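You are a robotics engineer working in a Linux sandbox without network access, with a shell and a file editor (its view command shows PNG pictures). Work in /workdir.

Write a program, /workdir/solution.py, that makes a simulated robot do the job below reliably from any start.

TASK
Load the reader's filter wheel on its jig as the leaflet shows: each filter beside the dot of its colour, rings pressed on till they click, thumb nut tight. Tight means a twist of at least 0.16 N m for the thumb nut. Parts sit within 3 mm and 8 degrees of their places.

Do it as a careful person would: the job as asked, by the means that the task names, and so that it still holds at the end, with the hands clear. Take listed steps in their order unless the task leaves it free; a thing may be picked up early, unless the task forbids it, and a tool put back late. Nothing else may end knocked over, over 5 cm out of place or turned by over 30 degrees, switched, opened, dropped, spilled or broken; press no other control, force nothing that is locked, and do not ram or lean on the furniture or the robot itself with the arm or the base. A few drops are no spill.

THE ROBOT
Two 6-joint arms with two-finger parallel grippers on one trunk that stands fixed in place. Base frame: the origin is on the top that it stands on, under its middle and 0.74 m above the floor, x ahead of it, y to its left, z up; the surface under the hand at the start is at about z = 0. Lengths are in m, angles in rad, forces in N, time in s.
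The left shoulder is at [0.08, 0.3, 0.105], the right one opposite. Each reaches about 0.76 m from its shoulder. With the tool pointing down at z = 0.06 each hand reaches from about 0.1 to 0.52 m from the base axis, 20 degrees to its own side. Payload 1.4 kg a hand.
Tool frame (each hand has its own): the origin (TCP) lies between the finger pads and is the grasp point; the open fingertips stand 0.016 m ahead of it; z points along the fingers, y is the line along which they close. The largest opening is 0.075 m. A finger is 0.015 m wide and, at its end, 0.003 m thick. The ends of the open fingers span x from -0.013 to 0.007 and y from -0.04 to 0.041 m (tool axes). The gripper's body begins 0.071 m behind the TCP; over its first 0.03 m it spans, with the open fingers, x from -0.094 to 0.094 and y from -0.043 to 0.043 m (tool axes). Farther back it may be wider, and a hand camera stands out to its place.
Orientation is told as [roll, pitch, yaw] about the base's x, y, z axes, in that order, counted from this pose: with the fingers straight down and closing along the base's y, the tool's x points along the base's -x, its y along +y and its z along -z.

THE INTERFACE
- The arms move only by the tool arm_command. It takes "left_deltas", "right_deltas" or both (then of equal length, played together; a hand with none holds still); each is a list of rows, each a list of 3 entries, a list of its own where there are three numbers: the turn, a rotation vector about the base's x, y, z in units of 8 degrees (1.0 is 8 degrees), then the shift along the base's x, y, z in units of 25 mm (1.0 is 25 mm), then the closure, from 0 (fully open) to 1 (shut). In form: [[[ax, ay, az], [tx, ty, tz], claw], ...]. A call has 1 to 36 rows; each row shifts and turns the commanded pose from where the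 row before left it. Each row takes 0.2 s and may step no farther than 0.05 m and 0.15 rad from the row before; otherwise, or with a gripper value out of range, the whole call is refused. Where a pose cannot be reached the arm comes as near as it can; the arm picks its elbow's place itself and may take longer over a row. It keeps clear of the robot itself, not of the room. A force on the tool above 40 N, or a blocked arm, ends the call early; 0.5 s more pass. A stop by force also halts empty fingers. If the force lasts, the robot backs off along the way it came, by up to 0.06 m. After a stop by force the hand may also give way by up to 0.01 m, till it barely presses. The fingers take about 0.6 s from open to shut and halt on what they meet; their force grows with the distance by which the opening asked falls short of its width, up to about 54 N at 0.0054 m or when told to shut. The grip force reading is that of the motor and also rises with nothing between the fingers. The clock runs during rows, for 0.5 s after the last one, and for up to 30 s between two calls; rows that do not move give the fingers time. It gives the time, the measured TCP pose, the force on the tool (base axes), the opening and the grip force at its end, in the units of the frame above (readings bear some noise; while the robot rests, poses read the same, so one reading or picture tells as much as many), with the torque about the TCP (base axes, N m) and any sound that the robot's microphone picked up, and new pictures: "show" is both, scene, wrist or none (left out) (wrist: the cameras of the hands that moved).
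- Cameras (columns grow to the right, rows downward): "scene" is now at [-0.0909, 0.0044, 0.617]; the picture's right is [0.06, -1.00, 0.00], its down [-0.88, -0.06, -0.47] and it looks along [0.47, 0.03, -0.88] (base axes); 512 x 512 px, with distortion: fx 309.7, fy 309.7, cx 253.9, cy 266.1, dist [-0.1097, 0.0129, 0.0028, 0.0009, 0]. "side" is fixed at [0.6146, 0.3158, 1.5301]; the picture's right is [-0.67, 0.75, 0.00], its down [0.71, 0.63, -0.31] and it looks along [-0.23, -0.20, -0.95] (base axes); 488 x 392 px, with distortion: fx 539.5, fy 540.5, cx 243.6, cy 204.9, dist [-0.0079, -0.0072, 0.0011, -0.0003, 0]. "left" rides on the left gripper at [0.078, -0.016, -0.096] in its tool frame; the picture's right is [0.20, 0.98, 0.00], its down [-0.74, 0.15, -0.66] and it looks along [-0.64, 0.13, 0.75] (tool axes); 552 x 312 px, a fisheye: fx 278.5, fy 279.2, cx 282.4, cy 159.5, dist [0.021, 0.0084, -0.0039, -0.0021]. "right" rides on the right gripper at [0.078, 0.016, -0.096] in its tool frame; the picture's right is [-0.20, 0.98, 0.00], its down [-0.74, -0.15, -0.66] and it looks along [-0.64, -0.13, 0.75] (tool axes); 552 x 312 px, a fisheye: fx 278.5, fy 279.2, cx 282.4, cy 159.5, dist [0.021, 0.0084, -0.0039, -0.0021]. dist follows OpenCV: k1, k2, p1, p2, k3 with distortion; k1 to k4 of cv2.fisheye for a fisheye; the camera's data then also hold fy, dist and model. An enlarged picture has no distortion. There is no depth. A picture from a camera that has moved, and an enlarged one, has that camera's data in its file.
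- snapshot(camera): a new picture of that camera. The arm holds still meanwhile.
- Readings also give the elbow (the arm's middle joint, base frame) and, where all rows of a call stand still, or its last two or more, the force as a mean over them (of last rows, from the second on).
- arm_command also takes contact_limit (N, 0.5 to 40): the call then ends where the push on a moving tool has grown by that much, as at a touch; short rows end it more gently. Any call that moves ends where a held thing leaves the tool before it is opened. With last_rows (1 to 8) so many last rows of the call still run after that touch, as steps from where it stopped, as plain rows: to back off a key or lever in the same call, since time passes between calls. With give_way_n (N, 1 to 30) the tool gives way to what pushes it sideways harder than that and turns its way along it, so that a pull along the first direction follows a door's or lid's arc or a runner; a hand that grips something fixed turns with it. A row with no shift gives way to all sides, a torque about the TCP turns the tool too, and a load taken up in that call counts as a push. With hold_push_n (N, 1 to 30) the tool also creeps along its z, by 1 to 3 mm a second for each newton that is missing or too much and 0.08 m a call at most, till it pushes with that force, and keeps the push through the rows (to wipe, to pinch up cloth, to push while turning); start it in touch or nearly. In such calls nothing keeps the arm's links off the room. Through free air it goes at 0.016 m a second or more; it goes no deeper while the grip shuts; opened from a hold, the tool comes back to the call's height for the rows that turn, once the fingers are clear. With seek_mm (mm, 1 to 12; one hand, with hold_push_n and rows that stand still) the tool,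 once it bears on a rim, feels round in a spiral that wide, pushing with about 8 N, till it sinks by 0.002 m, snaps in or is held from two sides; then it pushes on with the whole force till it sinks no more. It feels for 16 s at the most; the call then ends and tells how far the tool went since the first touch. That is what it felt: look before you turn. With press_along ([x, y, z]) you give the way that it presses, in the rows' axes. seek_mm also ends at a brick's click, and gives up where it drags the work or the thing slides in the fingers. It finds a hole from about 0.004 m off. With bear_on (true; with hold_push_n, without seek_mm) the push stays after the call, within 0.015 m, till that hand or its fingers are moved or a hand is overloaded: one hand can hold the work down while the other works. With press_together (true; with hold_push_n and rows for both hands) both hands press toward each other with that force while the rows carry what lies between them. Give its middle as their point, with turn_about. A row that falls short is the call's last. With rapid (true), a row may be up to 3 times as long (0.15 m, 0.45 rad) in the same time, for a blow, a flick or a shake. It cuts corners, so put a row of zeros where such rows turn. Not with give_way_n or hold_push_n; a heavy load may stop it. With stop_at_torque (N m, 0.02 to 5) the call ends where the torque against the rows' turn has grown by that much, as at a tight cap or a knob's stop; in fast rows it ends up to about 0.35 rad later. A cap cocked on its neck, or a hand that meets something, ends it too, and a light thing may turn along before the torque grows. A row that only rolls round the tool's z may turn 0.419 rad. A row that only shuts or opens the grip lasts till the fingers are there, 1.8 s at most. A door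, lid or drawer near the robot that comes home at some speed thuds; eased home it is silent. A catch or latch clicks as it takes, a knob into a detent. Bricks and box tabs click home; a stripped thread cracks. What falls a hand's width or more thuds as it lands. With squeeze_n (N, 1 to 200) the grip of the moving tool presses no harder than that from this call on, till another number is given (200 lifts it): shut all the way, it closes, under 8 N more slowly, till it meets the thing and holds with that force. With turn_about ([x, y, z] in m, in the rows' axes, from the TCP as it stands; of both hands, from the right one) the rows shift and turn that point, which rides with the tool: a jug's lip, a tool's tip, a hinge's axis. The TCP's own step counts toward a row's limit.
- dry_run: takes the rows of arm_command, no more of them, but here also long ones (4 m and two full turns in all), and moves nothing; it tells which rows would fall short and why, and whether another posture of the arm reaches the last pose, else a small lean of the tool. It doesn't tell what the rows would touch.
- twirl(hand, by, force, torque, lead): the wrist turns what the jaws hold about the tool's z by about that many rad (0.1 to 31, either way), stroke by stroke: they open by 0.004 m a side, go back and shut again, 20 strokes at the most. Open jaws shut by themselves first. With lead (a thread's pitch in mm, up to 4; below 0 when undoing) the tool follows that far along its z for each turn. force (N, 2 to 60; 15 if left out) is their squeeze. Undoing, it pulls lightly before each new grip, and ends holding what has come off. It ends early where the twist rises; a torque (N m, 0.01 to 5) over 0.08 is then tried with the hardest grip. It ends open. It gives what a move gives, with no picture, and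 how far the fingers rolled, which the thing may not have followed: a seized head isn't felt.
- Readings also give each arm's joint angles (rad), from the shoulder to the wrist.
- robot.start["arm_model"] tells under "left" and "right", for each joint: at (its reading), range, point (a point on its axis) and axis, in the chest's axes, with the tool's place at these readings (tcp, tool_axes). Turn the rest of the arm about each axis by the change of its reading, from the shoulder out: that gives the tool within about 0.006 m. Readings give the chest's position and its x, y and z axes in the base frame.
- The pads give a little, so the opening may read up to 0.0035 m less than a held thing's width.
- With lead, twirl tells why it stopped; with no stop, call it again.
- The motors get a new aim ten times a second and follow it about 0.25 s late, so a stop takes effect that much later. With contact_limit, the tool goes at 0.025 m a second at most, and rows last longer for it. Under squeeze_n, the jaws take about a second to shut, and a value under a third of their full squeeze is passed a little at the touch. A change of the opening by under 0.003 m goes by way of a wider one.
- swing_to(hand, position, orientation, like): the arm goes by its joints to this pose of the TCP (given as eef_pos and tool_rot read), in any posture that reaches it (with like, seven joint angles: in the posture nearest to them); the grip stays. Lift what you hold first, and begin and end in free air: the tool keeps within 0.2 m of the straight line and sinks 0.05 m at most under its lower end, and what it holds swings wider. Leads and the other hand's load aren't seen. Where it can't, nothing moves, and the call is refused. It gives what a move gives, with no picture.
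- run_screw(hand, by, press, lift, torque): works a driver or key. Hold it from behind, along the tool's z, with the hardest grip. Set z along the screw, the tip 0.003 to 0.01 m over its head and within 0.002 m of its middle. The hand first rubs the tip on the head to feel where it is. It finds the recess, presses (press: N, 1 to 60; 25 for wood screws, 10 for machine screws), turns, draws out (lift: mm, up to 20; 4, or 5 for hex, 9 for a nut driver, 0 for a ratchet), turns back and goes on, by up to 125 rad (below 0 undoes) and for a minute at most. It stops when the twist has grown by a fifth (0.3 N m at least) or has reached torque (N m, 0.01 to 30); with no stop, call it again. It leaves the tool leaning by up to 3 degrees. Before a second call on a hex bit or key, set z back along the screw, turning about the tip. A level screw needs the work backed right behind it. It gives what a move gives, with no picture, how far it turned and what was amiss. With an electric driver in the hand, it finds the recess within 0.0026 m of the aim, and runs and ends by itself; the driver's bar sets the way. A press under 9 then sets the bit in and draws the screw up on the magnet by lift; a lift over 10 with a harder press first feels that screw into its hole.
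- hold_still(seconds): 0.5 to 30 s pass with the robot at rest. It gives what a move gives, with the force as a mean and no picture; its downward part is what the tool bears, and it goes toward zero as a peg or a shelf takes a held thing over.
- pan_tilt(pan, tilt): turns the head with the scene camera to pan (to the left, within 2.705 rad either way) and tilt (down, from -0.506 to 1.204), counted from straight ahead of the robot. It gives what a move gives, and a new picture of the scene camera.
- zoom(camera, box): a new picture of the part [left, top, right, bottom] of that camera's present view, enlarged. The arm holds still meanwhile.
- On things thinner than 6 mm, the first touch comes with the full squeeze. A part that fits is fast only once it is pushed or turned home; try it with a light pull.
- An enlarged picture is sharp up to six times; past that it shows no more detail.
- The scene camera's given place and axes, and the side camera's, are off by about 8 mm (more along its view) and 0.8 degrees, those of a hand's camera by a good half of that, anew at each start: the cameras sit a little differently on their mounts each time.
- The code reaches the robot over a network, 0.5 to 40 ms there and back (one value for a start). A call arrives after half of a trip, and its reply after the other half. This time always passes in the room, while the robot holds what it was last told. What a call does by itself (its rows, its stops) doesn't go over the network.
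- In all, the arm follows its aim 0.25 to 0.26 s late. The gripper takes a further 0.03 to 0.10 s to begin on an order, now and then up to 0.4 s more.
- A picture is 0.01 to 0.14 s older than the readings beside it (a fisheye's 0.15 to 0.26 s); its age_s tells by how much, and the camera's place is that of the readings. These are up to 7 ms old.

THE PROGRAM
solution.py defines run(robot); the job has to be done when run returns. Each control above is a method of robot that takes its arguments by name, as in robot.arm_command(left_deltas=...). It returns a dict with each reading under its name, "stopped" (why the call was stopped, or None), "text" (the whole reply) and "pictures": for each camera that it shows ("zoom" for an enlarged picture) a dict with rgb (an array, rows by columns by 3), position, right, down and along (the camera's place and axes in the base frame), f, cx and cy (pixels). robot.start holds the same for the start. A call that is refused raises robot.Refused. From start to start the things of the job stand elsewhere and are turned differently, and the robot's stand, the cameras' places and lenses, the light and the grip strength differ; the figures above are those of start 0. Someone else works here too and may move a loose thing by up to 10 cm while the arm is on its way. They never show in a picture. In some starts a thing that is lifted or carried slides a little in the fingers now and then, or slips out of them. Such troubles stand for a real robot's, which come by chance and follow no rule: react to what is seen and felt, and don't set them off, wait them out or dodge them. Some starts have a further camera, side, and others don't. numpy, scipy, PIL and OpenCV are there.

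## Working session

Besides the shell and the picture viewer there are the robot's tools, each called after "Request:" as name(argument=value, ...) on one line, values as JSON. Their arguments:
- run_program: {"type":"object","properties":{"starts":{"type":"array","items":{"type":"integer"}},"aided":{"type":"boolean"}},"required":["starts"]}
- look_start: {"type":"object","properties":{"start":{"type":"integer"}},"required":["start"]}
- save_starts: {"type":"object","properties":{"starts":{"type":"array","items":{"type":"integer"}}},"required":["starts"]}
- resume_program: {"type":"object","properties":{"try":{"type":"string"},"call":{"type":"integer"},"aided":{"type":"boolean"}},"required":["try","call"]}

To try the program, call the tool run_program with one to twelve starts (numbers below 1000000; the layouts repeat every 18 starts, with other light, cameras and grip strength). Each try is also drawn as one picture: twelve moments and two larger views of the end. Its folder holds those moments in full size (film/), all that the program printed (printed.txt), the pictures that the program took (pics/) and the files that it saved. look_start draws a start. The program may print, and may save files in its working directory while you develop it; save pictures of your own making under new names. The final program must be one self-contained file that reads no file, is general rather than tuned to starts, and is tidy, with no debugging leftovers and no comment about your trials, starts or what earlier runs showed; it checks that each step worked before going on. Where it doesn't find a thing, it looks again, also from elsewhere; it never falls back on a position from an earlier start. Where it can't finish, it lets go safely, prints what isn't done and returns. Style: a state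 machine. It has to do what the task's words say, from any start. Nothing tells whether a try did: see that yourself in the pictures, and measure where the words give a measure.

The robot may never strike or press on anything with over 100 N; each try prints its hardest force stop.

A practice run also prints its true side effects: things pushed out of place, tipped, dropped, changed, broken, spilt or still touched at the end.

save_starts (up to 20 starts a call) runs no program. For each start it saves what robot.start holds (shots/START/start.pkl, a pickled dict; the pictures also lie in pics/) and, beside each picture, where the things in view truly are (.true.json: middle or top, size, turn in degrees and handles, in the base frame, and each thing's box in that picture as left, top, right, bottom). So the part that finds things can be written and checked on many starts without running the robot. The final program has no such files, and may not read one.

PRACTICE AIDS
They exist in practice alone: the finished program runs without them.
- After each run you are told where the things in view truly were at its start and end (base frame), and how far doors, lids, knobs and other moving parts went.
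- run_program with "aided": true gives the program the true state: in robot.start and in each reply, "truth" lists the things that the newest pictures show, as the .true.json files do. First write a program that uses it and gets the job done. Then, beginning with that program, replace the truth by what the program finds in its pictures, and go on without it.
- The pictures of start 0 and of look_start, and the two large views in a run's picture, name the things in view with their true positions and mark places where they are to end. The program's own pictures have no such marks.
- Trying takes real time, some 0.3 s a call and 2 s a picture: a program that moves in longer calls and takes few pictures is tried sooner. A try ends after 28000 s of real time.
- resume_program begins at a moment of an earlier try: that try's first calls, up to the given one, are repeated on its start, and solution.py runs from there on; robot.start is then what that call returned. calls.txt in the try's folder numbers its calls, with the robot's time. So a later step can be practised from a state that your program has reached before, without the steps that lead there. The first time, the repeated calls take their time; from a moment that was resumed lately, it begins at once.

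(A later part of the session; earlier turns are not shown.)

```bash
cd /workdir && cat src/c_vision.py src/d_belief.py
```

```text
# ---------------------------------------------------------------- finding edges in pictures

class View:
    """An enlarged, distortion-free picture and the camera that took it."""

    def __init__(self, picture, camera):
        self.camera = camera
        self.image = cv2.GaussianBlur(picture["rgb"].astype(np.float32), (0, 0), 0.8)
        self.size = np.array(self.image.shape[1::-1])
        self.f, self.centre = picture["f"], np.array([picture["cx"], picture["cy"]])
        self.covered = np.zeros(self.image.shape[:2], np.uint8)
        self.mount, self.pose = camera.base(), camera.pose()

    def pixels(self, points):
        local = apply(inv(self.pose), points)
        return self.f * local[..., :2] / np.maximum(local[..., 2:], 1e-3) + self.centre

    def scale(self, point):
        """Pixels to the metre at the point."""
        return self.f / norm(self.pose[:3, 3] - point)

    def ray(self, pixel):
        way = self.pose[:3, :3] @ np.r_[(pixel - self.centre) / self.f, 1]
        return way / norm(way)

    def motion(self, points, origin):
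        """How the points' pixels move with a step (turn, shift) about origin: n x 2 x 6."""
        local = apply(inv(self.pose), points)
        depth = local[:, 2, None, None]
        slope = np.concatenate([np.tile(np.eye(2), (len(local), 1, 1)), -local[:, :2, None] / depth], axis=2)
        shift = self.f / depth * slope @ self.pose[:3, :3].T
        return np.concatenate([np.cross((points - origin)[:, None], shift), shift], axis=2)

    def cover(self, corners):
        """Marks the convex body with these corners as standing in the way."""
        hull = cv2.convexHull(np.clip(self.pixels(corners), -9000, 9000).astype(np.int32))
        cv2.fillConvexPoly(self.covered, hull, 1)
        cv2.polylines(self.covered, [hull], True, 1, int(self.f / 70) + 4)

    def frames(self, pixels):
        return ((pixels > 3) & (pixels < self.size - 4)).all(axis=1)

    def shows(self, pixels):
        column, row = np.clip(pixels, 0, self.size - 1).astype(int).T
        return self.frames(pixels) & (self.covered[row, column] == 0)

    def sample(self, pixels):
        pixels = pixels.astype(np.float32)
        return cv2.remap(self.image, pixels[..., 0], pixels[..., 1], cv2.INTER_CUBIC, borderMode=cv2.BORDER_REPLICATE)

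    def colour(self, points):
        """The median colour (red, green, blue) at the points, or None if they don't show."""
        pixels = self.pixels(points)
        pixels = pixels[self.shows(pixels)]
        return np.median(self.sample(pixels[None])[0], axis=0) if len(pixels) else None

    def coarse_edges(self, step):
        """The directions of the edges that aren't covered, in the picture made smaller by step."""
        image, covered = (cv2.resize(layer, None, fx=1 / step, fy=1 / step, interpolation=cv2.INTER_AREA)
                          for layer in (self.image, self.covered))
        return edge_directions(cv2.GaussianBlur(image, (0, 0), 0.7), 50) * (covered == 0)

    def edges_across(self, pixels, normals, reach):
        """The distance along each normal to the likeliest edge within reach, and its contrast."""
        steps = np.arange(-reach - 1, reach + 1.01, 0.5)
        lines = pixels[:, None] + steps[:, None] * normals[:, None]
        along = normals[:, None, ::-1] * (-1.5, 1.5)
        profile = (self.sample(lines - along) + self.sample(lines) + self.sample(lines + along)) / 3
        slope = np.linalg.norm(profile[:, 2:] - profile[:, :-2], axis=2)
        before, middle, after = slope[:, :-2], slope[:, 1:-1], slope[:, 2:]
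        peaks = middle * (middle >= after) * (middle > before) * np.exp(-0.5 * (steps[2:-2] / reach) ** 2)
        best = np.arange(len(pixels)), peaks.argmax(axis=1)
        bend = np.minimum(before[best] - 2 * middle[best] + after[best], -1e-6)
        offset = steps[2:-2][best[1]] + np.clip(0.25 * (before[best] - after[best]) / bend, -0.5, 0.5)
        return offset, middle[best] * (peaks[best] > 0)


def edge_directions(image, faint):
    """Twice the edges' direction as a complex number for each pixel, of length near 1 on a clear edge."""
    across, down = cv2.Sobel(image, -1, 1, 0), cv2.Sobel(image, -1, 0, 1)
    xx, yy, xy = (across * across).sum(2), (down * down).sum(2), (across * down).sum(2)
    return ((xx - yy + 2j * xy) / (xx + yy + faint ** 2)).astype(np.complex64)


def spacing(pixels, span):
    """A weight for each point of an outline: 1 where it stands alone, less where others lie within span."""
    return 1 / np.maximum(1 - np.linalg.norm(pixels - pixels[:, None], axis=-1) / span, 0).sum(axis=1)


def agreement(field, kernel):
    """For each pixel, how well the edge directions round it agree with those of the kernel."""
    return sum(cv2.filter2D(part(field).copy(), -1, part(kernel).copy(), borderType=cv2.BORDER_CONSTANT)
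               for part in (np.real, np.imag))


def hue_and_saturation(colour):
    hue, saturation, _ = cv2.cvtColor(np.float32([[colour]]) / 255, cv2.COLOR_RGB2HSV)[0, 0]
    return hue, saturation


def hue_gap(one, two):
    return abs((one - two + 180) % 360 - 180)


@dataclass
class Match:
    pose: np.ndarray            # the best pose by the picture and the guess
    rest: np.ndarray            # the further step to the best pose by the picture alone
    noise: np.ndarray           # the covariance of the latter
    share: float                # how much of the outline in view lies on an edge
    count: float                # how many points those are; points that crowd together in the picture count as one


class Matcher:
    """Fits a shape's edges to a view, starting from a guessed pose and the guess's covariance."""

    COARSE = 4

    def __init__(self, view, shape, guess, doubt, hidden=None):
        self.view, self.shape, self.guess, self.doubt, self.hidden = view, shape, guess, doubt, hidden

    def outline(self, frame, clipped=True):
        """Pixels, normals and pixel motion of the edge points that should show."""
        view = self.view
        points, tangents = self.shape.outline(apply(inv(frame), view.pose[:3, 3]))
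        points, tangents = apply(frame, points), tangents @ frame[:3, :3].T
        keep = view.shows(view.pixels(points)) if clipped else np.ones(len(points), bool)
        if self.hidden is not None:
            keep &= ~self.hidden(points)
        points, tangents = points[keep], tangents[keep]
        motion = view.motion(points, frame[:3, 3])
        along = np.einsum("nij,nj->ni", motion[:, :, 3:], tangents)
        normals = along[:, ::-1] * (-1, 1) / np.linalg.norm(along, axis=1, keepdims=True)
        return view.pixels(points), normals, motion

    def variants(self):
        """The guess, bent in the two ways that its doubt changes the outline most, shifts aside."""
        _, normals, motion = self.outline(self.guess)
        if len(normals) < 12:
            return []
        root = np.linalg.cholesky(self.doubt)
        effect = np.einsum("ni,nij->nj", normals, motion) @ root
        effect -= normals @ np.linalg.lstsq(normals, effect, rcond=None)[0]
        _, sizes, ways = np.linalg.svd(effect / np.sqrt(len(normals)), full_matrices=False)
        counts = np.minimum((2.5 * sizes[:2] / 5 + 0.4).astype(int), (4, 2))
        amounts = [np.linspace(-2.5, 2.5, 2 * count + 3)[1:-1] for count in counts]
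        return [nudged(self.guess, root @ (a * ways[0] + b * ways[1])) for a in amounts[0] for b in amounts[1]]

    def candidates(self):
        """Poses near the guess whose outline lies best on the picture's edges, the best first."""
        field, step, found = self.view.coarse_edges(self.COARSE), self.COARSE, []
        for frame in self.variants():
            pixels, normals, motion = self.outline(frame)
            if len(pixels) < 12:
                continue
            middle = motion.mean(axis=0)
            scatter = middle @ self.doubt @ middle.T + np.eye(2)
            reach = int(min(3.5 * np.sqrt(scatter.diagonal().max()), 220) / step) + 1
            padded = np.pad(field, reach)
            score = np.zeros((2 * reach + 1,) * 2, np.float32)
            for (column, row), turn in zip((pixels // step).astype(int), (normals @ (1, -1j)) ** 2):
                score += (padded[row:row + len(score), column:column + len(score)] * np.complex64(turn)).real
            shifts = np.stack(np.meshgrid(*[np.arange(-reach, reach + 1) * step] * 2), axis=-1)
            score = score / len(pixels) - 0.006 * (shifts @ np.linalg.inv(scatter) * shifts).sum(-1)
            best = np.unravel_index(score.argmax(), score.shape)
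            found.append((score[best], nudged(frame, self.doubt @ middle.T @ np.linalg.solve(scatter, shifts[best]))))
        return [frame for _, frame in sorted(found, key=lambda entry: -entry[0])[:3]] + [self.guess]

    def refine(self, frame):
        stiffness = np.linalg.inv(self.doubt)
        for reach in (9, 6, 4, 3, 2, 2):
            pixels, normals, motion = self.outline(frame)
            if len(pixels) < 12:
                return None
            offset, contrast = self.view.edges_across(pixels, normals, reach)
            effect = np.einsum("ni,nij->nj", normals, motion)
            trust = np.clip((contrast - 1) / 8, 0, 1) * min(1, 60 / len(pixels))
            away, step = difference(frame, self.guess), np.zeros(6)
            for scale in np.array([0.6, 0.35, 0.25, 0.25]) * reach:
                weight = trust / (1 + ((offset - effect @ step) / scale) ** 2) ** 2 / max(0.4, scale / 2) ** 2
                information, pull = effect.T @ (effect * weight[:, None]), effect.T @ (weight * offset)
                step = np.linalg.solve(information + stiffness, pull - stiffness @ away)
            frame = nudged(frame, step)
        noise = np.linalg.inv(information + np.diag(spread(30, 200) ** -2.0))
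        weight = spacing(pixels, MM * self.view.scale(frame[:3, 3]))
        count = weight @ ((np.abs(offset - effect @ step) < 1) & (contrast > 2.5))
        return Match(frame, noise @ (pull - information @ step), noise, count / weight.sum(), count)

    def best(self):
        return max(filter(None, map(self.refine, self.candidates())), key=lambda match: match.share, default=None)

    def beat(self, rival, lead):
        """The best match if its share is ahead of the rival's by lead, else the rival."""
        match = self.best()
        return match if match is not None and match.share > rival.share + lead else rival


# ---------------------------------------------------------------- spotting things on the table

def spots(view, kind, middle, reach):
    """The places within reach of middle where the kind's circles show, the clearest first."""
    cell = 2 * MM if kind.radius > 0.05 else MM
    ticks = np.arange(-reach, reach, cell)
    grid = np.stack(np.meshgrid(middle[0] + ticks, middle[1] + ticks), axis=-1)
    blur = 0.4 * cell * view.scale(middle)
    image = cv2.GaussianBlur(view.image, (0, 0), blur)
    score = 0
    for height, radius in kind.face:
        pixels = view.pixels(np.dstack([grid, np.full(grid.shape[:2], height)])).astype(np.float32)
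        from_above = cv2.remap(image, pixels[..., 0], pixels[..., 1], cv2.INTER_LINEAR, borderMode=cv2.BORDER_REPLICATE)
        field = edge_directions(from_above, 35) * view.shows(pixels.reshape(-1, 2)).reshape(grid.shape[:2])
        span = np.arange(-int(radius / cell) - 2, int(radius / cell) + 3)
        place = span + 1j * span[:, None]
        band = np.exp(-0.5 * ((np.abs(place) - radius / cell) / 0.6) ** 2)
        score = score + agreement(field, band / band.sum() * np.exp(2j * np.angle(place))) / len(kind.face)
    peaks = (score == cv2.dilate(score, np.ones((21, 21)))) & (score > 0.3)
    return grid[peaks][np.argsort(-score[peaks])][:16]


def tumbled_spots(view, kind, middle, reach):
    """For each place near middle where the kind may lie tipped any way, the likely lines of sight and turns."""
    large, scale = kind.radius > 0.05, view.scale(middle)
    step, pace = max(scale * (2.5 if large else 1.2) * MM, 1), (9 if large else 22.5) * DEG
    rotations = [rot(lean * heading(angle)) for lean in np.arange(0, kind.most_lean + pace / 2, pace)
                 for angle in np.linspace(0, 2 * np.pi, max(round(2 * np.pi * np.sin(lean) / pace), 1), endpoint=False)]
    field, matcher, scores = view.coarse_edges(step), Matcher(view, kind.shape.round_part(), None, None), []
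    for rotation in rotations:
        pixels, normals, _ = matcher.outline(kind.about(middle, rotation), clipped=False)
        offsets, weight = np.round((pixels - view.pixels(middle)) / step).astype(int), spacing(pixels, 1.3 * step)
        half = np.abs(offsets).max()
        kernel = np.zeros((2 * half + 1,) * 2, complex)
        np.add.at(kernel, tuple(offsets.T[::-1] + half), (normals @ (1, 1j)) ** 2 * weight / np.sqrt(weight.sum()))
        scores.append(agreement(field, kernel))
    scores, span = np.array(scores), int(kind.radius * scale / step / 2)
    best, grid = scores.max(axis=0), (np.stack(np.indices(field.shape)[::-1], axis=-1) + 0.5) * step - 0.5
    peaks = (best == cv2.dilate(best, np.ones((2 * span + 1,) * 2))) & (best > 2.5)
    peaks &= np.linalg.norm(grid - view.pixels(middle), axis=-1) < 1.2 * reach * scale
    for peak in grid[peaks][np.argsort(-best[peaks])][:16]:
        near = np.linalg.norm(grid - peak, axis=-1) <= span * step
        order = np.argsort(-scores[:, near].max(axis=1))
        # Seen from the side a part shows few edges, so those turns are tried whatever their score.
        order = [*order[:8], *(index for index in order[8:] if abs(rotations[index][2, 2]) < 0.1)]
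        yield [(view.ray(grid[near][scores[index, near].argmax()]), rotations[index]) for index in order]


def fit_anew(view, kind, frame, doubt, hidden=None):
    """Fits a kind near frame to the view; a marked one is turned to its mark first. None if that fails."""
    def edginess(turn):
        pixels, normals, _ = Matcher(view, kind.shape, None, None).outline(frame @ upright((0, 0, 0), turn))
        return np.minimum(view.edges_across(pixels, normals, 2)[1], 10).mean() if len(pixels) else 0

    if not kind.mark:
        return Matcher(view, kind.shape, frame, doubt, hidden).best()
    if doubt[0, 0] > (2 * DEG) ** 2:
        match = Matcher(view, kind.shape.round_part(), frame, doubt, hidden).best()
        frame, doubt = frame if match is None else match.pose, np.diag(spread(2, 3) ** 2)
    frame = frame @ upright((0, 0, 0), max(np.arange(0, 360 / kind.mark[3], 2) * DEG, key=edginess))
    match = Matcher(view, kind.shape, frame, doubt, hidden).best()
    turn = None if match is None else turn_to_mark(view, kind, match.pose)
    return None if turn is None else Matcher(view, kind.shape, frame @ upright((0, 0, 0), turn), doubt, hidden).best()


def turn_to_mark(view, kind, frame):
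    """By how much the frame has to turn to point at the thing's triangle; None if no triangle stands out."""
    x, z, sign, symmetry = kind.mark
    turns, contrasts = np.arange(symmetry) * 2 * np.pi / symmetry, np.zeros(symmetry)
    for index, turn in enumerate(turns):
        colours = [view.colour(ring_of_points(frame @ upright((0, 0, 0), turn) @ pose((x, y, 0)), 1.2 * MM, z))
                   for y in (0, -0.012, 0.012)]
        if all(colour is not None for colour in colours):
            light = np.log(np.mean(colours, axis=1) + 10)
            contrasts[index] = (sign * (light[0] - light[1:])).min()
    second, best = np.sort(contrasts)[-2:]
    return turns[contrasts.argmax()] if best > 0.2 + 2 * max(second, 0) else None


def hue_name(colour):
    """The name of a filter's or a dot's colour; None for any other."""
    hue, saturation = hue_and_saturation(colour)
    name = min(HUES, key=lambda name: hue_gap(hue, HUES[name]))
    least = 0.28 if name in ("green", "purple") else 0.47
    return name if saturation > least and hue_gap(hue, HUES[name]) < 25 else None


def dot_name(view, frame, angle):
    """The colour of the dot at this angle on a wheel at frame, None if it doesn't show."""
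    points = ring_of_points(pose(DOT_RADIUS * heading(angle)), 0.003, 0.0085)
    points = points[~WHEEL.shape.hides(points, apply(inv(frame), view.pose[:3, 3]), 0.4 * MM)]
    colour = view.colour(apply(frame, points)) if len(points) > 6 else None
    return None if colour is None else hue_name(colour)


def colour_name(view, kind, frame):
    """The colour of a filter at frame, "" for another kind that looks right, None for what does not."""
    radius, height = {FILTER: (0.006, 0.016), RING: (0.015, 0.015), NUT: (0.007, 0.024),
                      COVER: (0.009, 0.017), WHEEL: (0.035, 0.008), JIG: (0.045, 0.0143)}[kind]
    points, flat = ring_of_points(frame, radius, height), lean_of(frame) < UPRIGHT
    if not flat and kind.radius < 0.05:
        points = ring_of_points(frame, kind.radius - 2 * MM, kind.waist)
        points = points[np.argsort(np.linalg.norm(points - view.pose[:3, 3], axis=1))[:10]]
    colour = view.colour(points)
    if colour is None:
        return None
    if kind is FILTER:
        return hue_name(colour)
    hue, saturation = hue_and_saturation(colour)
    around = view.colour(ring_of_points(pose(frame[:3, 3]), kind.radius + 0.012, 0))
    lightness = colour.mean() / (around.mean() if around is not None else 110)
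    right = {RING: saturation < 0.25 and lightness > (0.95 if flat and frame[2, 3] < 0.005 else 0.4),
             JIG: saturation < 0.25 and lightness > 0.7, WHEEL: lightness < 0.7,
             NUT: saturation > (0.45 if flat else 0.3) and hue_gap(hue, BRASS_HUE) < (14 if flat else 28),
             COVER: saturation > 0.22 and hue_gap(hue, TURQUOISE_HUE) < 16}[kind]
    return "" if right else None
# ---------------------------------------------------------------- the estimate of where everything is

class Belief:
    """One Gaussian over the errors of the arms, the cameras and the things (a Kalman filter)."""

    def __init__(self):
        self.mean, self.cov = np.zeros(0), np.zeros((0, 0))

    def add(self, sigma):
        block = slice(len(self.mean), len(self.mean) + len(sigma))
        self.mean, self.cov = np.pad(self.mean, (0, len(sigma))), np.pad(self.cov, (0, len(sigma)))
        self.fade(block, 0, sigma)
        return block

    def fade(self, block, kept, sigma):
        """Keeps only the share kept of what is known of the block; the rest is as unsure as sigma."""
        self.mean[block] *= kept
        self.cov[block] *= kept
        self.cov[:, block] *= kept
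        self.widen(block, sigma * np.sqrt(1 - kept ** 2))

    def widen(self, block, sigma):
        self.cov[block, block] += np.diag(sigma ** 2)

    def surprise(self, effect, miss, noise):
        return miss @ np.linalg.solve(effect @ self.cov @ effect.T + noise, miss)

    def update(self, effect, miss, noise):
        shared = effect @ self.cov
        gain = np.linalg.solve(shared @ effect.T + noise, shared).T
        self.mean += gain @ miss
        self.cov -= gain @ shared
        self.cov = (self.cov + self.cov.T) / 2


class Body:
    """Something with an uncertain pose on its parent: a camera, a part, the jig."""

    def __init__(self, belief, parent, anchor, sigma):
        self.belief, self.parent, self.anchor = belief, parent, anchor
        self.block = belief.add(sigma)

    def attach(self, parent, anchor, sigma):
        self.parent, self.anchor = parent, anchor
        self.belief.fade(self.block, 0, sigma)

    def local(self):
        return nudged(self.anchor, self.belief.mean[self.block])

    def base(self):
        return np.eye(4) if self.parent is None else self.parent.pose()

    def pose(self):
        return self.base() @ self.local()

    def place(self):
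        return self.pose()[:3, 3]

    def effect(self, point):
        """How the belief's errors move this body, as a step (turn, shift) about point."""
        out = np.zeros((6, len(self.belief.mean))) if self.parent is None else self.parent.effect(point)
        out[:, self.block] = carried(point - self.place()) @ turned(self.base())
        return out


class Thing(Body):
    def __init__(self, belief, kind, colour, anchor, sigma):
        super().__init__(belief, None, anchor, sigma)
        self.kind, self.colour = kind, colour

    @property
    def astray(self):
        """Whether it is anything but flat on the table."""
        return lean_of(self.pose()) > 2 * DEG or self.place()[2] > 2 * MM

    def waist(self):
        return apply(self.pose(), UP * self.kind.waist)
```

```bash
cd /workdir && cat src/e_arm.py src/g_plan.py
```

```text
# ---------------------------------------------------------------- the arms

class Chain:
    """An arm's kinematics, for many postures at once."""

    # How far the joints keep from their ends. A nearly straight arm doesn't follow well.
    LOW_MARGIN = np.array([3, 3, 24, 3, 3, 3]) * DEG
    HIGH_MARGIN = 3 * DEG
    WRIST, MOST_BEND = 3, 78 * DEG      # the wrist's true angle beyond which the hand meets the forearm

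    def __init__(self, model, chest):
        self.used = [index for index, (low, high) in enumerate(model["range"]) if high > low]
        self.rest = np.array(model["at"])[self.used]
        self.low, self.high = np.array(model["range"])[self.used].T
        self.low, self.high = self.low + self.LOW_MARGIN, self.high - self.HIGH_MARGIN
        self.points = np.array(model["point"])[self.used] + chest
        self.axes = np.array(model["axis"])[self.used]
        self.axes /= np.linalg.norm(self.axes, axis=1, keepdims=True)
        self.tool = pose(np.add(model["tcp"], chest), rotation_of(model["tool_axes"]))
        self.foot = self.points[0] * (1, 1, 0)

    def forward(self, joints):
        """Tool poses (n x 4 x 4) and the tool's step (turn, shift) for each joint (n x 6 x 6)."""
        frames, axes, points = np.tile(np.eye(4), (len(joints), 1, 1)), [], []
        for axis, point, angle in zip(self.axes, self.points, (joints - self.rest).T[..., None, None]):
            axes.append(frames[:, :3, :3] @ axis)
            points.append(frames[:, :3, :3] @ point + frames[:, :3, 3])
            link, cross = np.tile(np.eye(4), (len(joints), 1, 1)), skew(axis)
            link[:, :3, :3] += np.sin(angle) * cross + (1 - np.cos(angle)) * (cross @ cross)
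            link[:, :3, 3] = point - link[:, :3, :3] @ point
            frames = frames @ link
        frames, axes, points = frames @ self.tool, np.stack(axes, 1), np.stack(points, 1)
        return frames, np.concatenate([axes, np.cross(axes, frames[:, None, :3, 3] - points)], 2).transpose(0, 2, 1)

    def self_room(self, joints, points):
        """For each posture, how near points on the tool come to the line from the foot by the shoulder to the elbow."""
        swept, swing = spread_over(self.forward(joints)[0], points), joints[:, :1] - self.rest[0]
        turn = Rotation.from_rotvec(swing * self.axes[0])
        lift = Rotation.from_rotvec((joints[:, 1:2] - self.rest[1]) * self.axes[1])
        upper = lift.apply(self.points[2] - self.points[1])
        shoulder = self.foot + turn.apply(self.points[1] - self.foot)
        gaps = []
        for way in (self.foot - shoulder, turn.apply(upper)):
            offsets, way = swept - shoulder[:, None], way[:, None]
            share = np.clip((offsets * way).sum(-1) / (way * way).sum(-1), 0, 1)
            gaps.append(np.linalg.norm(offsets - share[..., None] * way, axis=-1).min(axis=1))
        return np.minimum(*gaps)

    def azimuth(self, places):
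        way = np.asarray(places) - self.foot
        return np.arctan2(way[..., 1], way[..., 0])

    def inverse(self, goals, turn_weight=0.2, beyond=0.0):
        """The joint angles that come nearest to the goals, and the misses in m; beyond widens their range."""
        joints, azimuths = np.tile(self.rest, (len(goals), 1)), self.azimuth(goals[:, :3, 3])
        joints[:, 0] = azimuths * self.axes[0, 2]
        joints[:, 5] = wrap(hand_yaw(goals) - azimuths) * self.axes[5, 2]
        low, high, weight = self.low - beyond, self.high + beyond, np.r_[[turn_weight] * 3, 1, 1, 1]
        for _ in range(18):
            joints = np.clip(joints, low, high)
            frames, effect = self.forward(joints)
            turn = Rotation.from_matrix(goals[:, :3, :3] @ frames[:, :3, :3].transpose(0, 2, 1)).as_rotvec()
            miss, effect = np.c_[turn, goals[:, :3, 3] - frames[:, :3, 3]] * weight, effect * weight[:, None]
            step = self._descend(effect, miss)
            free = ~((joints <= low) & (step < 0) | (joints >= high) & (step > 0))
            step = self._descend(effect * free[:, None], miss)
            joints = joints + step * np.minimum(1, 0.5 / (np.abs(step).max(1, keepdims=True) + 1e-12))
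        return np.clip(joints, low, high), np.linalg.norm(miss, axis=1)

    @staticmethod
    def _descend(effect, miss):
        across = effect.transpose(0, 2, 1)
        return np.linalg.solve(across @ effect + 1e-6 * np.eye(6), across @ miss[..., None])[..., 0]


class Arm:
    """One arm. Its poses are where the tool is believed to be, which is not where the motors read it."""

    # Joint offsets, the sag of the four joints that bear weight, and the lean and shift of the foot.
    MODEL_GUESS = np.r_[np.r_[np.zeros(6), 0.7, 0.5, 2.1, 3.8, 0, -0.9] * DEG, -2 * MM, 0, 2 * MM]
    MODEL_DOUBT = np.r_[np.r_[0.5, 0.8, 0.7, 3, 2, 2.5, 0.2, 0.25, 0.6, 1.8, 0.15, 0.25] * DEG, [1.2 * MM] * 3]
    LOCAL_DOUBT = spread(0.3, 0.8)
    PLAY = 0.35 * DEG           # about how far the arm can swing on its foot with the motor at rest
    CAMERA_PLACE = np.array([0.078, -0.016, -0.096])

    def __init__(self, robot, side, belief):
        self.robot, self.side, self.belief = robot, side, belief
        self.chain = Chain(robot.start["arm_model"][side], np.array(robot.start["chest position"]))
        self.block, self.local = belief.add(self.MODEL_DOUBT), belief.add(self.LOCAL_DOUBT)
        self.play = belief.add(np.array([self.PLAY / 2]))
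        belief.mean[self.block] = self.MODEL_GUESS
        # In the start posture the readings have the tool's place right, though not its axes.
        self.gauge = np.zeros((6, len(self.MODEL_GUESS)))
        self.gauge[3:, :-3] = self._basis(self.chain.rest[None])[0, 3:, :-3]
        self.reading, self.closure, self.heard, self.has_bearings = None, 0.0, "", False
        self.take(robot.start)
        self.command, self.samples = self.reading, 1
        self.lens = robot.start["pictures"][side]
        mount = pose(self.CAMERA_PLACE * (1, 1 if side == "left" else -1, 1),
                     self.reading[:3, :3].T @ camera_pose(self.lens)[:3, :3])
        self.camera = Body(belief, self, mount, spread(0.5, 4))

    def take(self, reply):
        """Takes over the readings of a reply."""
        reading = pose(reply[f"{self.side}_eef_pos"],
                       Rotation.from_euler("xyz", reply[f"{self.side}_tool_rot"]).as_matrix() @ TOOL_DOWN)
        if self.reading is not None:
            step = difference(reading, self.reading)
            way = norm(step[3:]) + 0.15 * norm(step[:3])
            if way > 0.2 * MM:
                self.belief.fade(self.local, 0.96 * np.exp(-way / 0.25), self.LOCAL_DOUBT)
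        self.reading, self.joints = reading, np.array(reply[f"{self.side}_joint angles"])[self.chain.used]
        self.opening, self.basis = reply[f"{self.side}_opening"], self._basis(self.joints[None])[0]
        self.swing = self.basis[:, :1] + self.gauge[:, :1]
        self.chain.high[Chain.WRIST] = Chain.MOST_BEND - max(self.belief.mean[self.block][Chain.WRIST], 0)
        self.heard += str(reply.get("heard", ""))
        return reply

    def _basis(self, joints):
        """How the model's errors move the tool in each posture: n x 6 x errors."""
        frames, effect = self.chain.forward(joints)
        lever = frames[:, :3, :3] @ (-0.044, 0, -0.13)
        load = -(effect[:, 5] + effect[:, 0] * lever[:, 1:2] - effect[:, 1] * lever[:, 0:1]) / 0.3
        foot = np.array([carried(frame[:3, 3] - self.chain.foot) for frame in frames])[:, :, [0, 1, 3, 4, 5]]
        return np.concatenate([effect, (effect * load[:, None])[:, :, 1:5], foot], axis=2) - self.gauge

    def pose(self):
        mean = self.belief.mean
        return nudged(self.reading, self.basis @ mean[self.block] + self.swing @ mean[self.play] + mean[self.local])

    def place(self):
        return self.pose()[:3, 3]

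    def effect(self, point):
        out, lever = np.zeros((6, len(self.belief.mean))), carried(point - self.place())
        out[:, self.block], out[:, self.play], out[:, self.local] = lever @ self.basis, lever @ self.swing, lever
        return out

    def errors(self, joints):
        """The steps from what the motors read to where the tool is, in these postures."""
        return self._basis(joints) @ self.belief.mean[self.block] + self.belief.mean[self.local]

    def readings_for(self, goals, rounds=2):
        """What the motors have to read for the tool to be at the goals."""
        goals = readings = np.array(goals)
        for _ in range(rounds):
            error = self.errors(self.chain.inverse(readings, beyond=0.25)[0])
            readings = goals.copy()
            readings[:, :3, :3] = Rotation.from_rotvec(-error[:, :3]).as_matrix() @ goals[:, :3, :3]
            readings[:, :3, 3] -= error[:, 3:]
        return readings

    def rows(self, readings, stride):
        """Rows that lead on from the last command through the readings, stride at most at a time."""
        rows, last = [], self.command
        for reading in readings:
            step = difference(reading, last)
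            count = int(max(norm(step[3:]) / stride, norm(step[:3]) / min(0.14, 6 * stride))) + 1
            rows += [self.row(step / count)] * count
            last = reading
        return rows

    def row(self, step=np.zeros(6)):
        return [(step[:3] / (8 * DEG)).tolist(), (step[3:] / 0.025).tolist(), self.closure]

    def send(self, rows, **options):
        """Plays the rows and keeps track of the commanded pose; returns the last reply."""
        for first in range(0, len(rows), 36):
            batch = rows[first:first + 36]
            reply = self.take(self.robot.arm_command(**{f"{self.side}_deltas": batch}, show="none", **options))
            if reply["stopped"] or fell_short(reply) or "hold_push_n" in options:
                self.lose_track()
                return reply
            for turn, shift, _ in batch:
                self.command = nudged(self.command, np.r_[np.multiply(turn, 8 * DEG), np.multiply(shift, 0.025)])
        return reply

    def lose_track(self):
        """After a move that the robot steered by itself, the reading is the best guess of the command."""
        self.command, self.samples = self.reading, 1
        self.loosen()

    def loosen(self):
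        """The foot's joint may now be anywhere within its play."""
        self.belief.fade(self.play, 0, np.array([self.PLAY / 2]))
        self.belief.mean[self.play] = self.PLAY / 3

    def glide(self, readings, stride, snug=False):
        """Moves through free air. A snug move ends from one side, then from above, to take up play and friction."""
        top, swing = raised(readings[-1], 4 * MM), self.joints[0]
        if snug:
            foot = pose(self.chain.foot)
            aside = foot @ pose(rotation=rot(-2.2 * self.PLAY * self.chain.axes[0])) @ inv(foot) @ top
            rows = self.rows([*readings[:-1], aside], stride) + [self.row()]
            rows += [self.row(difference(top, aside) / 3)] * 3 + [self.row(difference(readings[-1], top) / 2)] * 2
        else:
            rows = self.rows(readings, stride)
        reply = self.send(rows + [self.row()] * 2)
        lag = difference(self.reading, self.command)
        if reply["stopped"] or fell_short(reply) or norm(lag[3:]) > 0.022 or norm(lag[:3]) > 5 * DEG:
            return False
        self.samples = min(self.samples + 1, 3) if norm(lag[3:]) < 6 * MM else 1
        self.command = nudged(self.command, lag / self.samples)
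        if snug:
            self.belief.fade(self.play, 0, np.array([self.PLAY / 10]))
        elif abs(self.joints[0] - swing) > self.PLAY / 2:
            self.loosen()
        return True

    def move(self, goal, stride=0.008, snug=False):
        """Moves the tool to the goal in a straight line through free air."""
        return self.glide(self.readings_for([goal]), stride, snug)

    def lower(self, depth, stride=0.003):
        """Goes straight down by depth, softly, whether or not something is in the way."""
        return self.send(self.rows([raised(self.command, -depth)], stride) + [self.row()] * 2)

    def ease(self):
        """Takes off the push with which the hand bears on something, so that it doesn't spring aside as it lets go."""
        if norm(self.reading[:3, 3] - self.command[:3, 3]) > 2.5 * MM:
            self.send(self.rows([self.reading], 0.003) + [self.row()] * 2)

    def set_opening(self, opening, **options):
        self.closure, self.heard = float(np.clip(1 - opening / 0.075, 0, 1)), ""
        self.loosen()
        return self.send([self.row()] * 2, **options)


def fell_short(reply):
    return any("out of reach" in key for key in reply)


def camera_pose(picture):
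    return pose(picture["position"], rotation_of([picture["right"], picture["down"], picture["along"]]))


def lens_pixel(lens, point):
    """Where a point, given in the camera's frame, shows in its plain picture."""
    flat, depth = point[:2], max(point[2], 1e-3)
    k = lens.get("dist", np.zeros(5))
    if lens.get("model") == "fisheye":
        angle = np.arctan2(norm(flat), depth)
        flat = flat / (norm(flat) + 1e-9) * angle * np.polyval([*k[::-1], 1], angle ** 2)
    else:
        flat = flat / depth * np.polyval([k[1], k[0], 1], min(norm(flat / depth) ** 2, 2))
    return lens["f"] * flat + (lens["cx"], lens["cy"])
# ---------------------------------------------------------------- choosing grips and ways

YAWS = np.arange(-180, 180, 10) * DEG
TILTS = np.r_[-32:-8:6, -8:37:4] * DEG
STEEP_TILTS = np.arange(-36, 45, 4) * DEG       # for turning a part over
QUARTER = 90 * DEG
APPROACH = 0.028                # the hand comes straight down on a part from this height
OPEN_PLAY, RELEASE_PLAY = 0.013, 0.006


@dataclass(frozen=True)
class Fit:
    """How a kind of part goes on. The wheel's seat is on the jig, that of all others on the wheel."""

    seat: float                 # the height of its seat there
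    hover: float                # how far above the seat it is clear of everything
    gate: float                 # how far above the seat it is about to meet what it fits
    view: float                 # the radius of the view that shows it and what it goes on
    lag: float = 0.004          # by how much it may stay behind as it is lowered, with nothing wrong


FITS = {WHEEL: Fit(0.015, 0.056, 0.026, 0.12),
        FILTER: Fit(0.003, 0.03, 0.0115, 0.065, 0.003),
        RING: Fit(0.008, 0.03, 0.016, 0.065, 0.007),
        COVER: Fit(0.0256, 0.033, 0.027, 0.09),
        NUT: Fit(0.0426, 0.02, 0.01, 0.09)}


def grip_pose(hold, yaw, tilt):
    """Where the tool is when its fingertips reach down to the point hold."""
    rotation = tool_rotation(yaw, tilt)
    position = hold - rotation @ (-0.001, 0, 0.012)
    position[2] = hold[2] - min((rotation @ (x, 0, 0.016))[2] for x in (-0.007, 0.005))
    return pose(position, rotation)


def slant_of(held):
    """How a part, given in the tool's frame, sits between the fingers: the tilt at which it would be upright."""
    return np.arctan2(-held[..., 0, 2], -held[..., 2, 2])


@dataclass
class Halt:
    """A way to lay a part on the table."""

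    cost: float
    place: np.ndarray
    yaw: float
    tilt: float
    pitch: float = 0.0          # by how much the part is still tipped there, in whole quarter turns


@dataclass
class Plan:
    """One way to move a part: with which arm, and how the hand stands as it takes it and lets it go."""

    cost: float
    arm: Arm
    tilt: float
    pick_yaw: float
    put_yaw: float = None       # at its seat; None if it goes to the table, to be taken anew from there
    halt: Halt = None


class Planner:
    def __init__(self, bench):
        self.bench = bench
        self.failed = []            # (arm, tool pose) of the grips that didn't work out

    def costs(self, arm, frames, lift, opening, thing):
        """How awkward each tool pose is, with the way straight up from it; infinite if it won't do."""
        bench, chain, cost = self.bench, arm.chain, np.full(len(frames), np.inf)
        if norm(frames[0, :3, 3] - chain.foot) > 0.66:
            return cost
        joints, miss = chain.inverse(arm.readings_for([*frames, *(raised(frame, lift) for frame in frames)], 1))
        good = (miss.reshape(2, -1) < 0.3 * MM).all(axis=0)
        if not good.any():
            return cost
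        frames, joints, hand = frames[good], joints[np.tile(good, 2)], hand_points(opening, arm.side)
        to_ends = np.minimum(joints - chain.low, chain.high - joints).min(axis=1).reshape(2, -1).min(axis=0)
        to_self = chain.self_room(joints, hand[hand[:, 2] < -0.05]).reshape(2, -1).min(axis=0)
        points, at_tip = spread_over(frames, hand), hand[:, 2] > 0.008
        tips, rest = (bench.clearance(points[:, some], (arm, thing)) for some in (at_tip, ~at_tip))
        twist = np.abs(wrap(hand_yaw(frames) - chain.azimuth(frames[:, :3, 3])))
        cost[good] = (np.where((tips > 0.4 * MM) & (rest > 2.5 * MM) & (to_self > 0.034), 0, np.inf) + 0.25 * twist
                      + 3 * MM / np.clip(rest, MM, 12 * MM) + 25 * np.maximum(0.22 - to_ends, 0) ** 2
                      + (np.maximum(0.06 - to_self, 0) / 0.01) ** 2
                      + 60 * np.maximum(0.025 - bench.elbow_room(points), 0))
        for failed in (frame for other, frame in self.failed if other is arm):
            cost[good] += 1.5 * (np.linalg.norm((frames - failed)[:, :3] * (1, 1, 1, 8), axis=(1, 2)) < 0.3)
        return cost

    def grips(self, arm, thing, hold, lift=APPROACH, play=OPEN_PLAY, tilts=TILTS):
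        """The cost of holding the thing with the fingertips at hold, by yaw and tilt."""
        frames = np.array([grip_pose(hold, yaw, tilt) for yaw in YAWS for tilt in tilts])
        return self.costs(arm, frames, lift, thing.kind.width + play, thing).reshape(len(YAWS), len(tilts))

    def allows(self, arm, thing, grip):
        square = abs(grip[:3, 1] @ thing.pose()[:3, 2]) < np.sin(18 * DEG)
        return square and self.costs(arm, grip[None], APPROACH, thing.kind.width + OPEN_PLAY, thing)[0] < np.inf

    def strokes(self, arm, nut, seat):
        """The cost of beginning a clockwise stroke on the nut at its seat, and its length, by yaw and tilt."""
        costs = self.grips(arm, nut, NUT.hold(seat), 0.012)
        lengths = np.cumprod([np.roll(costs, count, axis=0) < 2 for count in range(15)], axis=0).sum(axis=0) - 1
        return np.where(lengths > 3, costs + 0.15 * (14 - lengths), np.inf), lengths * (YAWS[1] - YAWS[0])

    def fittings(self, arm, thing, seat):
        """The cost of holding the thing as it goes on its seat, by yaw and tilt."""
        if thing.kind is NUT:
            return self.strokes(arm, thing, seat)[0]
        # A low camera judges distances badly, and one right above the part its lean.
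        poor_view = (np.maximum(TILTS / DEG - 24, 0) / 2.5) ** 2 + (np.minimum(TILTS / DEG + 14, 0) / 5) ** 2
        return self.grips(arm, thing, thing.kind.hold(seat), FITS[thing.kind].hover, RELEASE_PLAY) + poor_view

    @staticmethod
    def pair(arm, picks, puts, turn):
        """The best plan from the two tables of costs; turn is by how much the part has to turn, if it matters."""
        total = picks[:, None] + puts[None] + 1.2 * np.abs(TILTS)
        if turn is not None:
            total[np.abs(wrap(YAWS - YAWS[:, None] - turn)) > 5.01 * DEG] = np.inf
        pick, put, tilt = np.unravel_index(total.argmin(), total.shape)
        return Plan(total.min(), arm, TILTS[tilt], YAWS[pick], YAWS[put])

    def direct(self, thing, seat, picks, puts):
        """The best plan to take the thing to its seat with one grip, given each arm's tables of costs."""
        turn = wrap(yaw_of(seat) - yaw_of(thing.pose())) if thing.kind.mark else None
        return min((self.pair(arm, picks[arm], puts[arm], turn) for arm in picks), key=lambda plan: plan.cost)

    def free_places(self, thing, arms):
        """Places on the table with room for the thing and a hand, the handiest for the arms first."""
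        bench = self.bench
        grid = np.meshgrid(np.arange(0.1, 0.6, 0.02), np.arange(-0.8, 0.8, 0.02), [0.0])
        places = np.stack(grid, axis=-1).reshape(-1, 1, 3)
        room = np.minimum(bench.clearance(places, (thing,), table=False), bench.elbow_room(places) - 0.05)
        room -= thing.kind.radius
        places, room = places[room > 0.012, 0], room[room > 0.012]
        bother = 0.2 * np.linalg.norm(places - thing.place(), axis=1) - 3 * np.minimum(room, 0.04)
        for arm in arms:
            bother += np.abs(np.linalg.norm(places - arm.chain.foot, axis=1) - 0.3) ** 2 * 5
        chosen = []
        for place in places[np.argsort(bother)[:150]]:
            if all(norm(place - other) > 0.05 for other in chosen):
                chosen.append(place)
        return chosen[:3]

    def indirect(self, thing, seat, picks, puts):
        """The first half of the best plan to take the thing to its seat by way of a halt on the table."""
        best = Plan(np.inf, None, 0, 0)
        for first in (arm for arm in picks if np.isfinite(picks[arm]).any()):
            for second in (arm for arm in puts if np.isfinite(puts[arm]).any()):
                for place in self.free_places(thing, (first, second)):
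                    there = {arm: self.grips(arm, thing, thing.kind.hold(pose(place))) for arm in {first, second}}
                    for turn in YAWS if thing.kind.mark else [None]:
                        rest = None if turn is None else yaw_of(seat) - yaw_of(thing.pose()) - turn
                        one = self.pair(first, picks[first], there[first], turn)
                        two = self.pair(second, there[second], puts[second], rest)
                        if one.cost + two.cost < best.cost:
                            halt = Halt(0, place, one.put_yaw, one.tilt)
                            best = Plan(one.cost + two.cost, first, one.tilt, one.pick_yaw, halt=halt)
        return best

    def halts(self, arm, thing):
        """The ways to lay the thing on the table: upright, or else on its side or top where it is easy to turn on."""
        kind, found, about = thing.kind, [], len(YAWS) // 2
        heights = (kind.waist, kind.radius, kind.height - kind.waist)[:int(kind.most_lean / QUARTER + 1.1)]
        for place, (quarters, height) in product(self.free_places(thing, [arm]), enumerate(heights)):
            costs = self.grips(arm, thing, place + UP * max(height - 6 * MM, 2 * MM), tilts=STEEP_TILTS)
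            # What it would cost to take it again steeply from its top end, by the way that this points.
            again = np.minimum(np.minimum(costs[:, :2].min(axis=1), np.roll(costs[:, -2:].min(axis=1), about)), 4)
            for sign in (1, -1) if quarters else (0,):
                total = costs + 6 * quarters + abs(sign) * np.roll(again, about * (sign < 0))[:, None]
                found += [Halt(column.min(), place, YAWS[column.argmin()], tilt, sign * quarters * QUARTER)
                          for tilt, column in zip(STEEP_TILTS, total.T) if column.min() < np.inf]
        return found

    @staticmethod
    def halt_costs(halts, kind, slants):
        """The cost of each halt for each slant of a part in the hand, the more the farther it has to topple."""
        miss = np.subtract.outer(slants, [halt.tilt + halt.pitch for halt in halts])
        miss = wrap(2 * miss) / 2 if kind is FILTER else wrap(miss)
        return [halt.cost for halt in halts] + (miss / (8 * DEG)) ** 2

    def halt_for(self, arm, thing):
        """The best way to lay the thing down as it is held; None if there is none."""
        halts = self.halts(arm, thing)
        return halts[self.halt_costs(halts, thing.kind, slant_of(thing.local())).argmin()] if halts else None

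    def righting(self, arm, thing):
        """The best grip on a tumbled thing for laying it down upright, or nearer to that."""
        picks, halts = self.grips(arm, thing, thing.kind.hold(thing.pose()), tilts=STEEP_TILTS), self.halts(arm, thing)
        held = np.array([[tool_rotation(yaw, tilt).T for tilt in STEEP_TILTS] for yaw in YAWS]) @ thing.pose()[:3, :3]
        askew = np.abs(np.arcsin(np.clip(held[..., 1, 2], -1, 1)))
        total = picks + np.where(askew < 14 * DEG, (askew / (8 * DEG)) ** 2, np.inf)
        total += self.halt_costs(halts, thing.kind, slant_of(held)).min(axis=-1, initial=np.inf)
        yaw, tilt = np.unravel_index(total.argmin(), total.shape)
        return Plan(total.min(), arm, STEEP_TILTS[tilt], YAWS[yaw])

    def way(self, arm, goal, load=None):
        """Readings along a clear way through the air to the goal, or as near to it as the joints allow."""
        points = hand_points(max(arm.opening, 0.03), arm.side)
        if load is not None:
            points = np.vstack([points, load.kind.rims(load.local())])
        here, best = arm.pose(), None
        for rise in (0, 0.025, 0.05, 0.08, 0.12, 0.17):
            top = min(here[2, 3], goal[2, 3]) + rise
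            stops = [backed(frame, max(top - frame[2, 3], 0)) for frame in (here, goal)] + [goal]
            joints = np.vstack([arm.joints, arm.chain.inverse(arm.readings_for(stops), 0.02)[0]])
            joints = np.vstack([np.linspace(one, two, int(np.abs(two - one).max() / 0.07) + 2)[1:]
                                for one, two in zip(joints, joints[1:])])
            readings = arm.chain.forward(joints)[0]
            frames = np.array([here] + [nudged(reading, error) for reading, error in zip(readings, arm.errors(joints))])
            swept = spread_over(frames, points)
            gaps = np.minimum.reduce([self.bench.clearance(swept, (arm, load)), self.bench.elbow_room(swept),
                                      2 * (arm.chain.self_room(np.vstack([arm.joints, joints]), points) - 0.04)])
            wanted = np.minimum(*(gaps[end] + 0.25 * np.linalg.norm((frames - frames[end])[:, :2, 3], axis=1)
                                  for end in (0, -1)))
            spare = (gaps - np.minimum(wanted, 0.031) + MM).min()
            if best is None or spare > best[0]:
                best = spare, readings
            if spare >= 0:
                break
        return best[1]
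```

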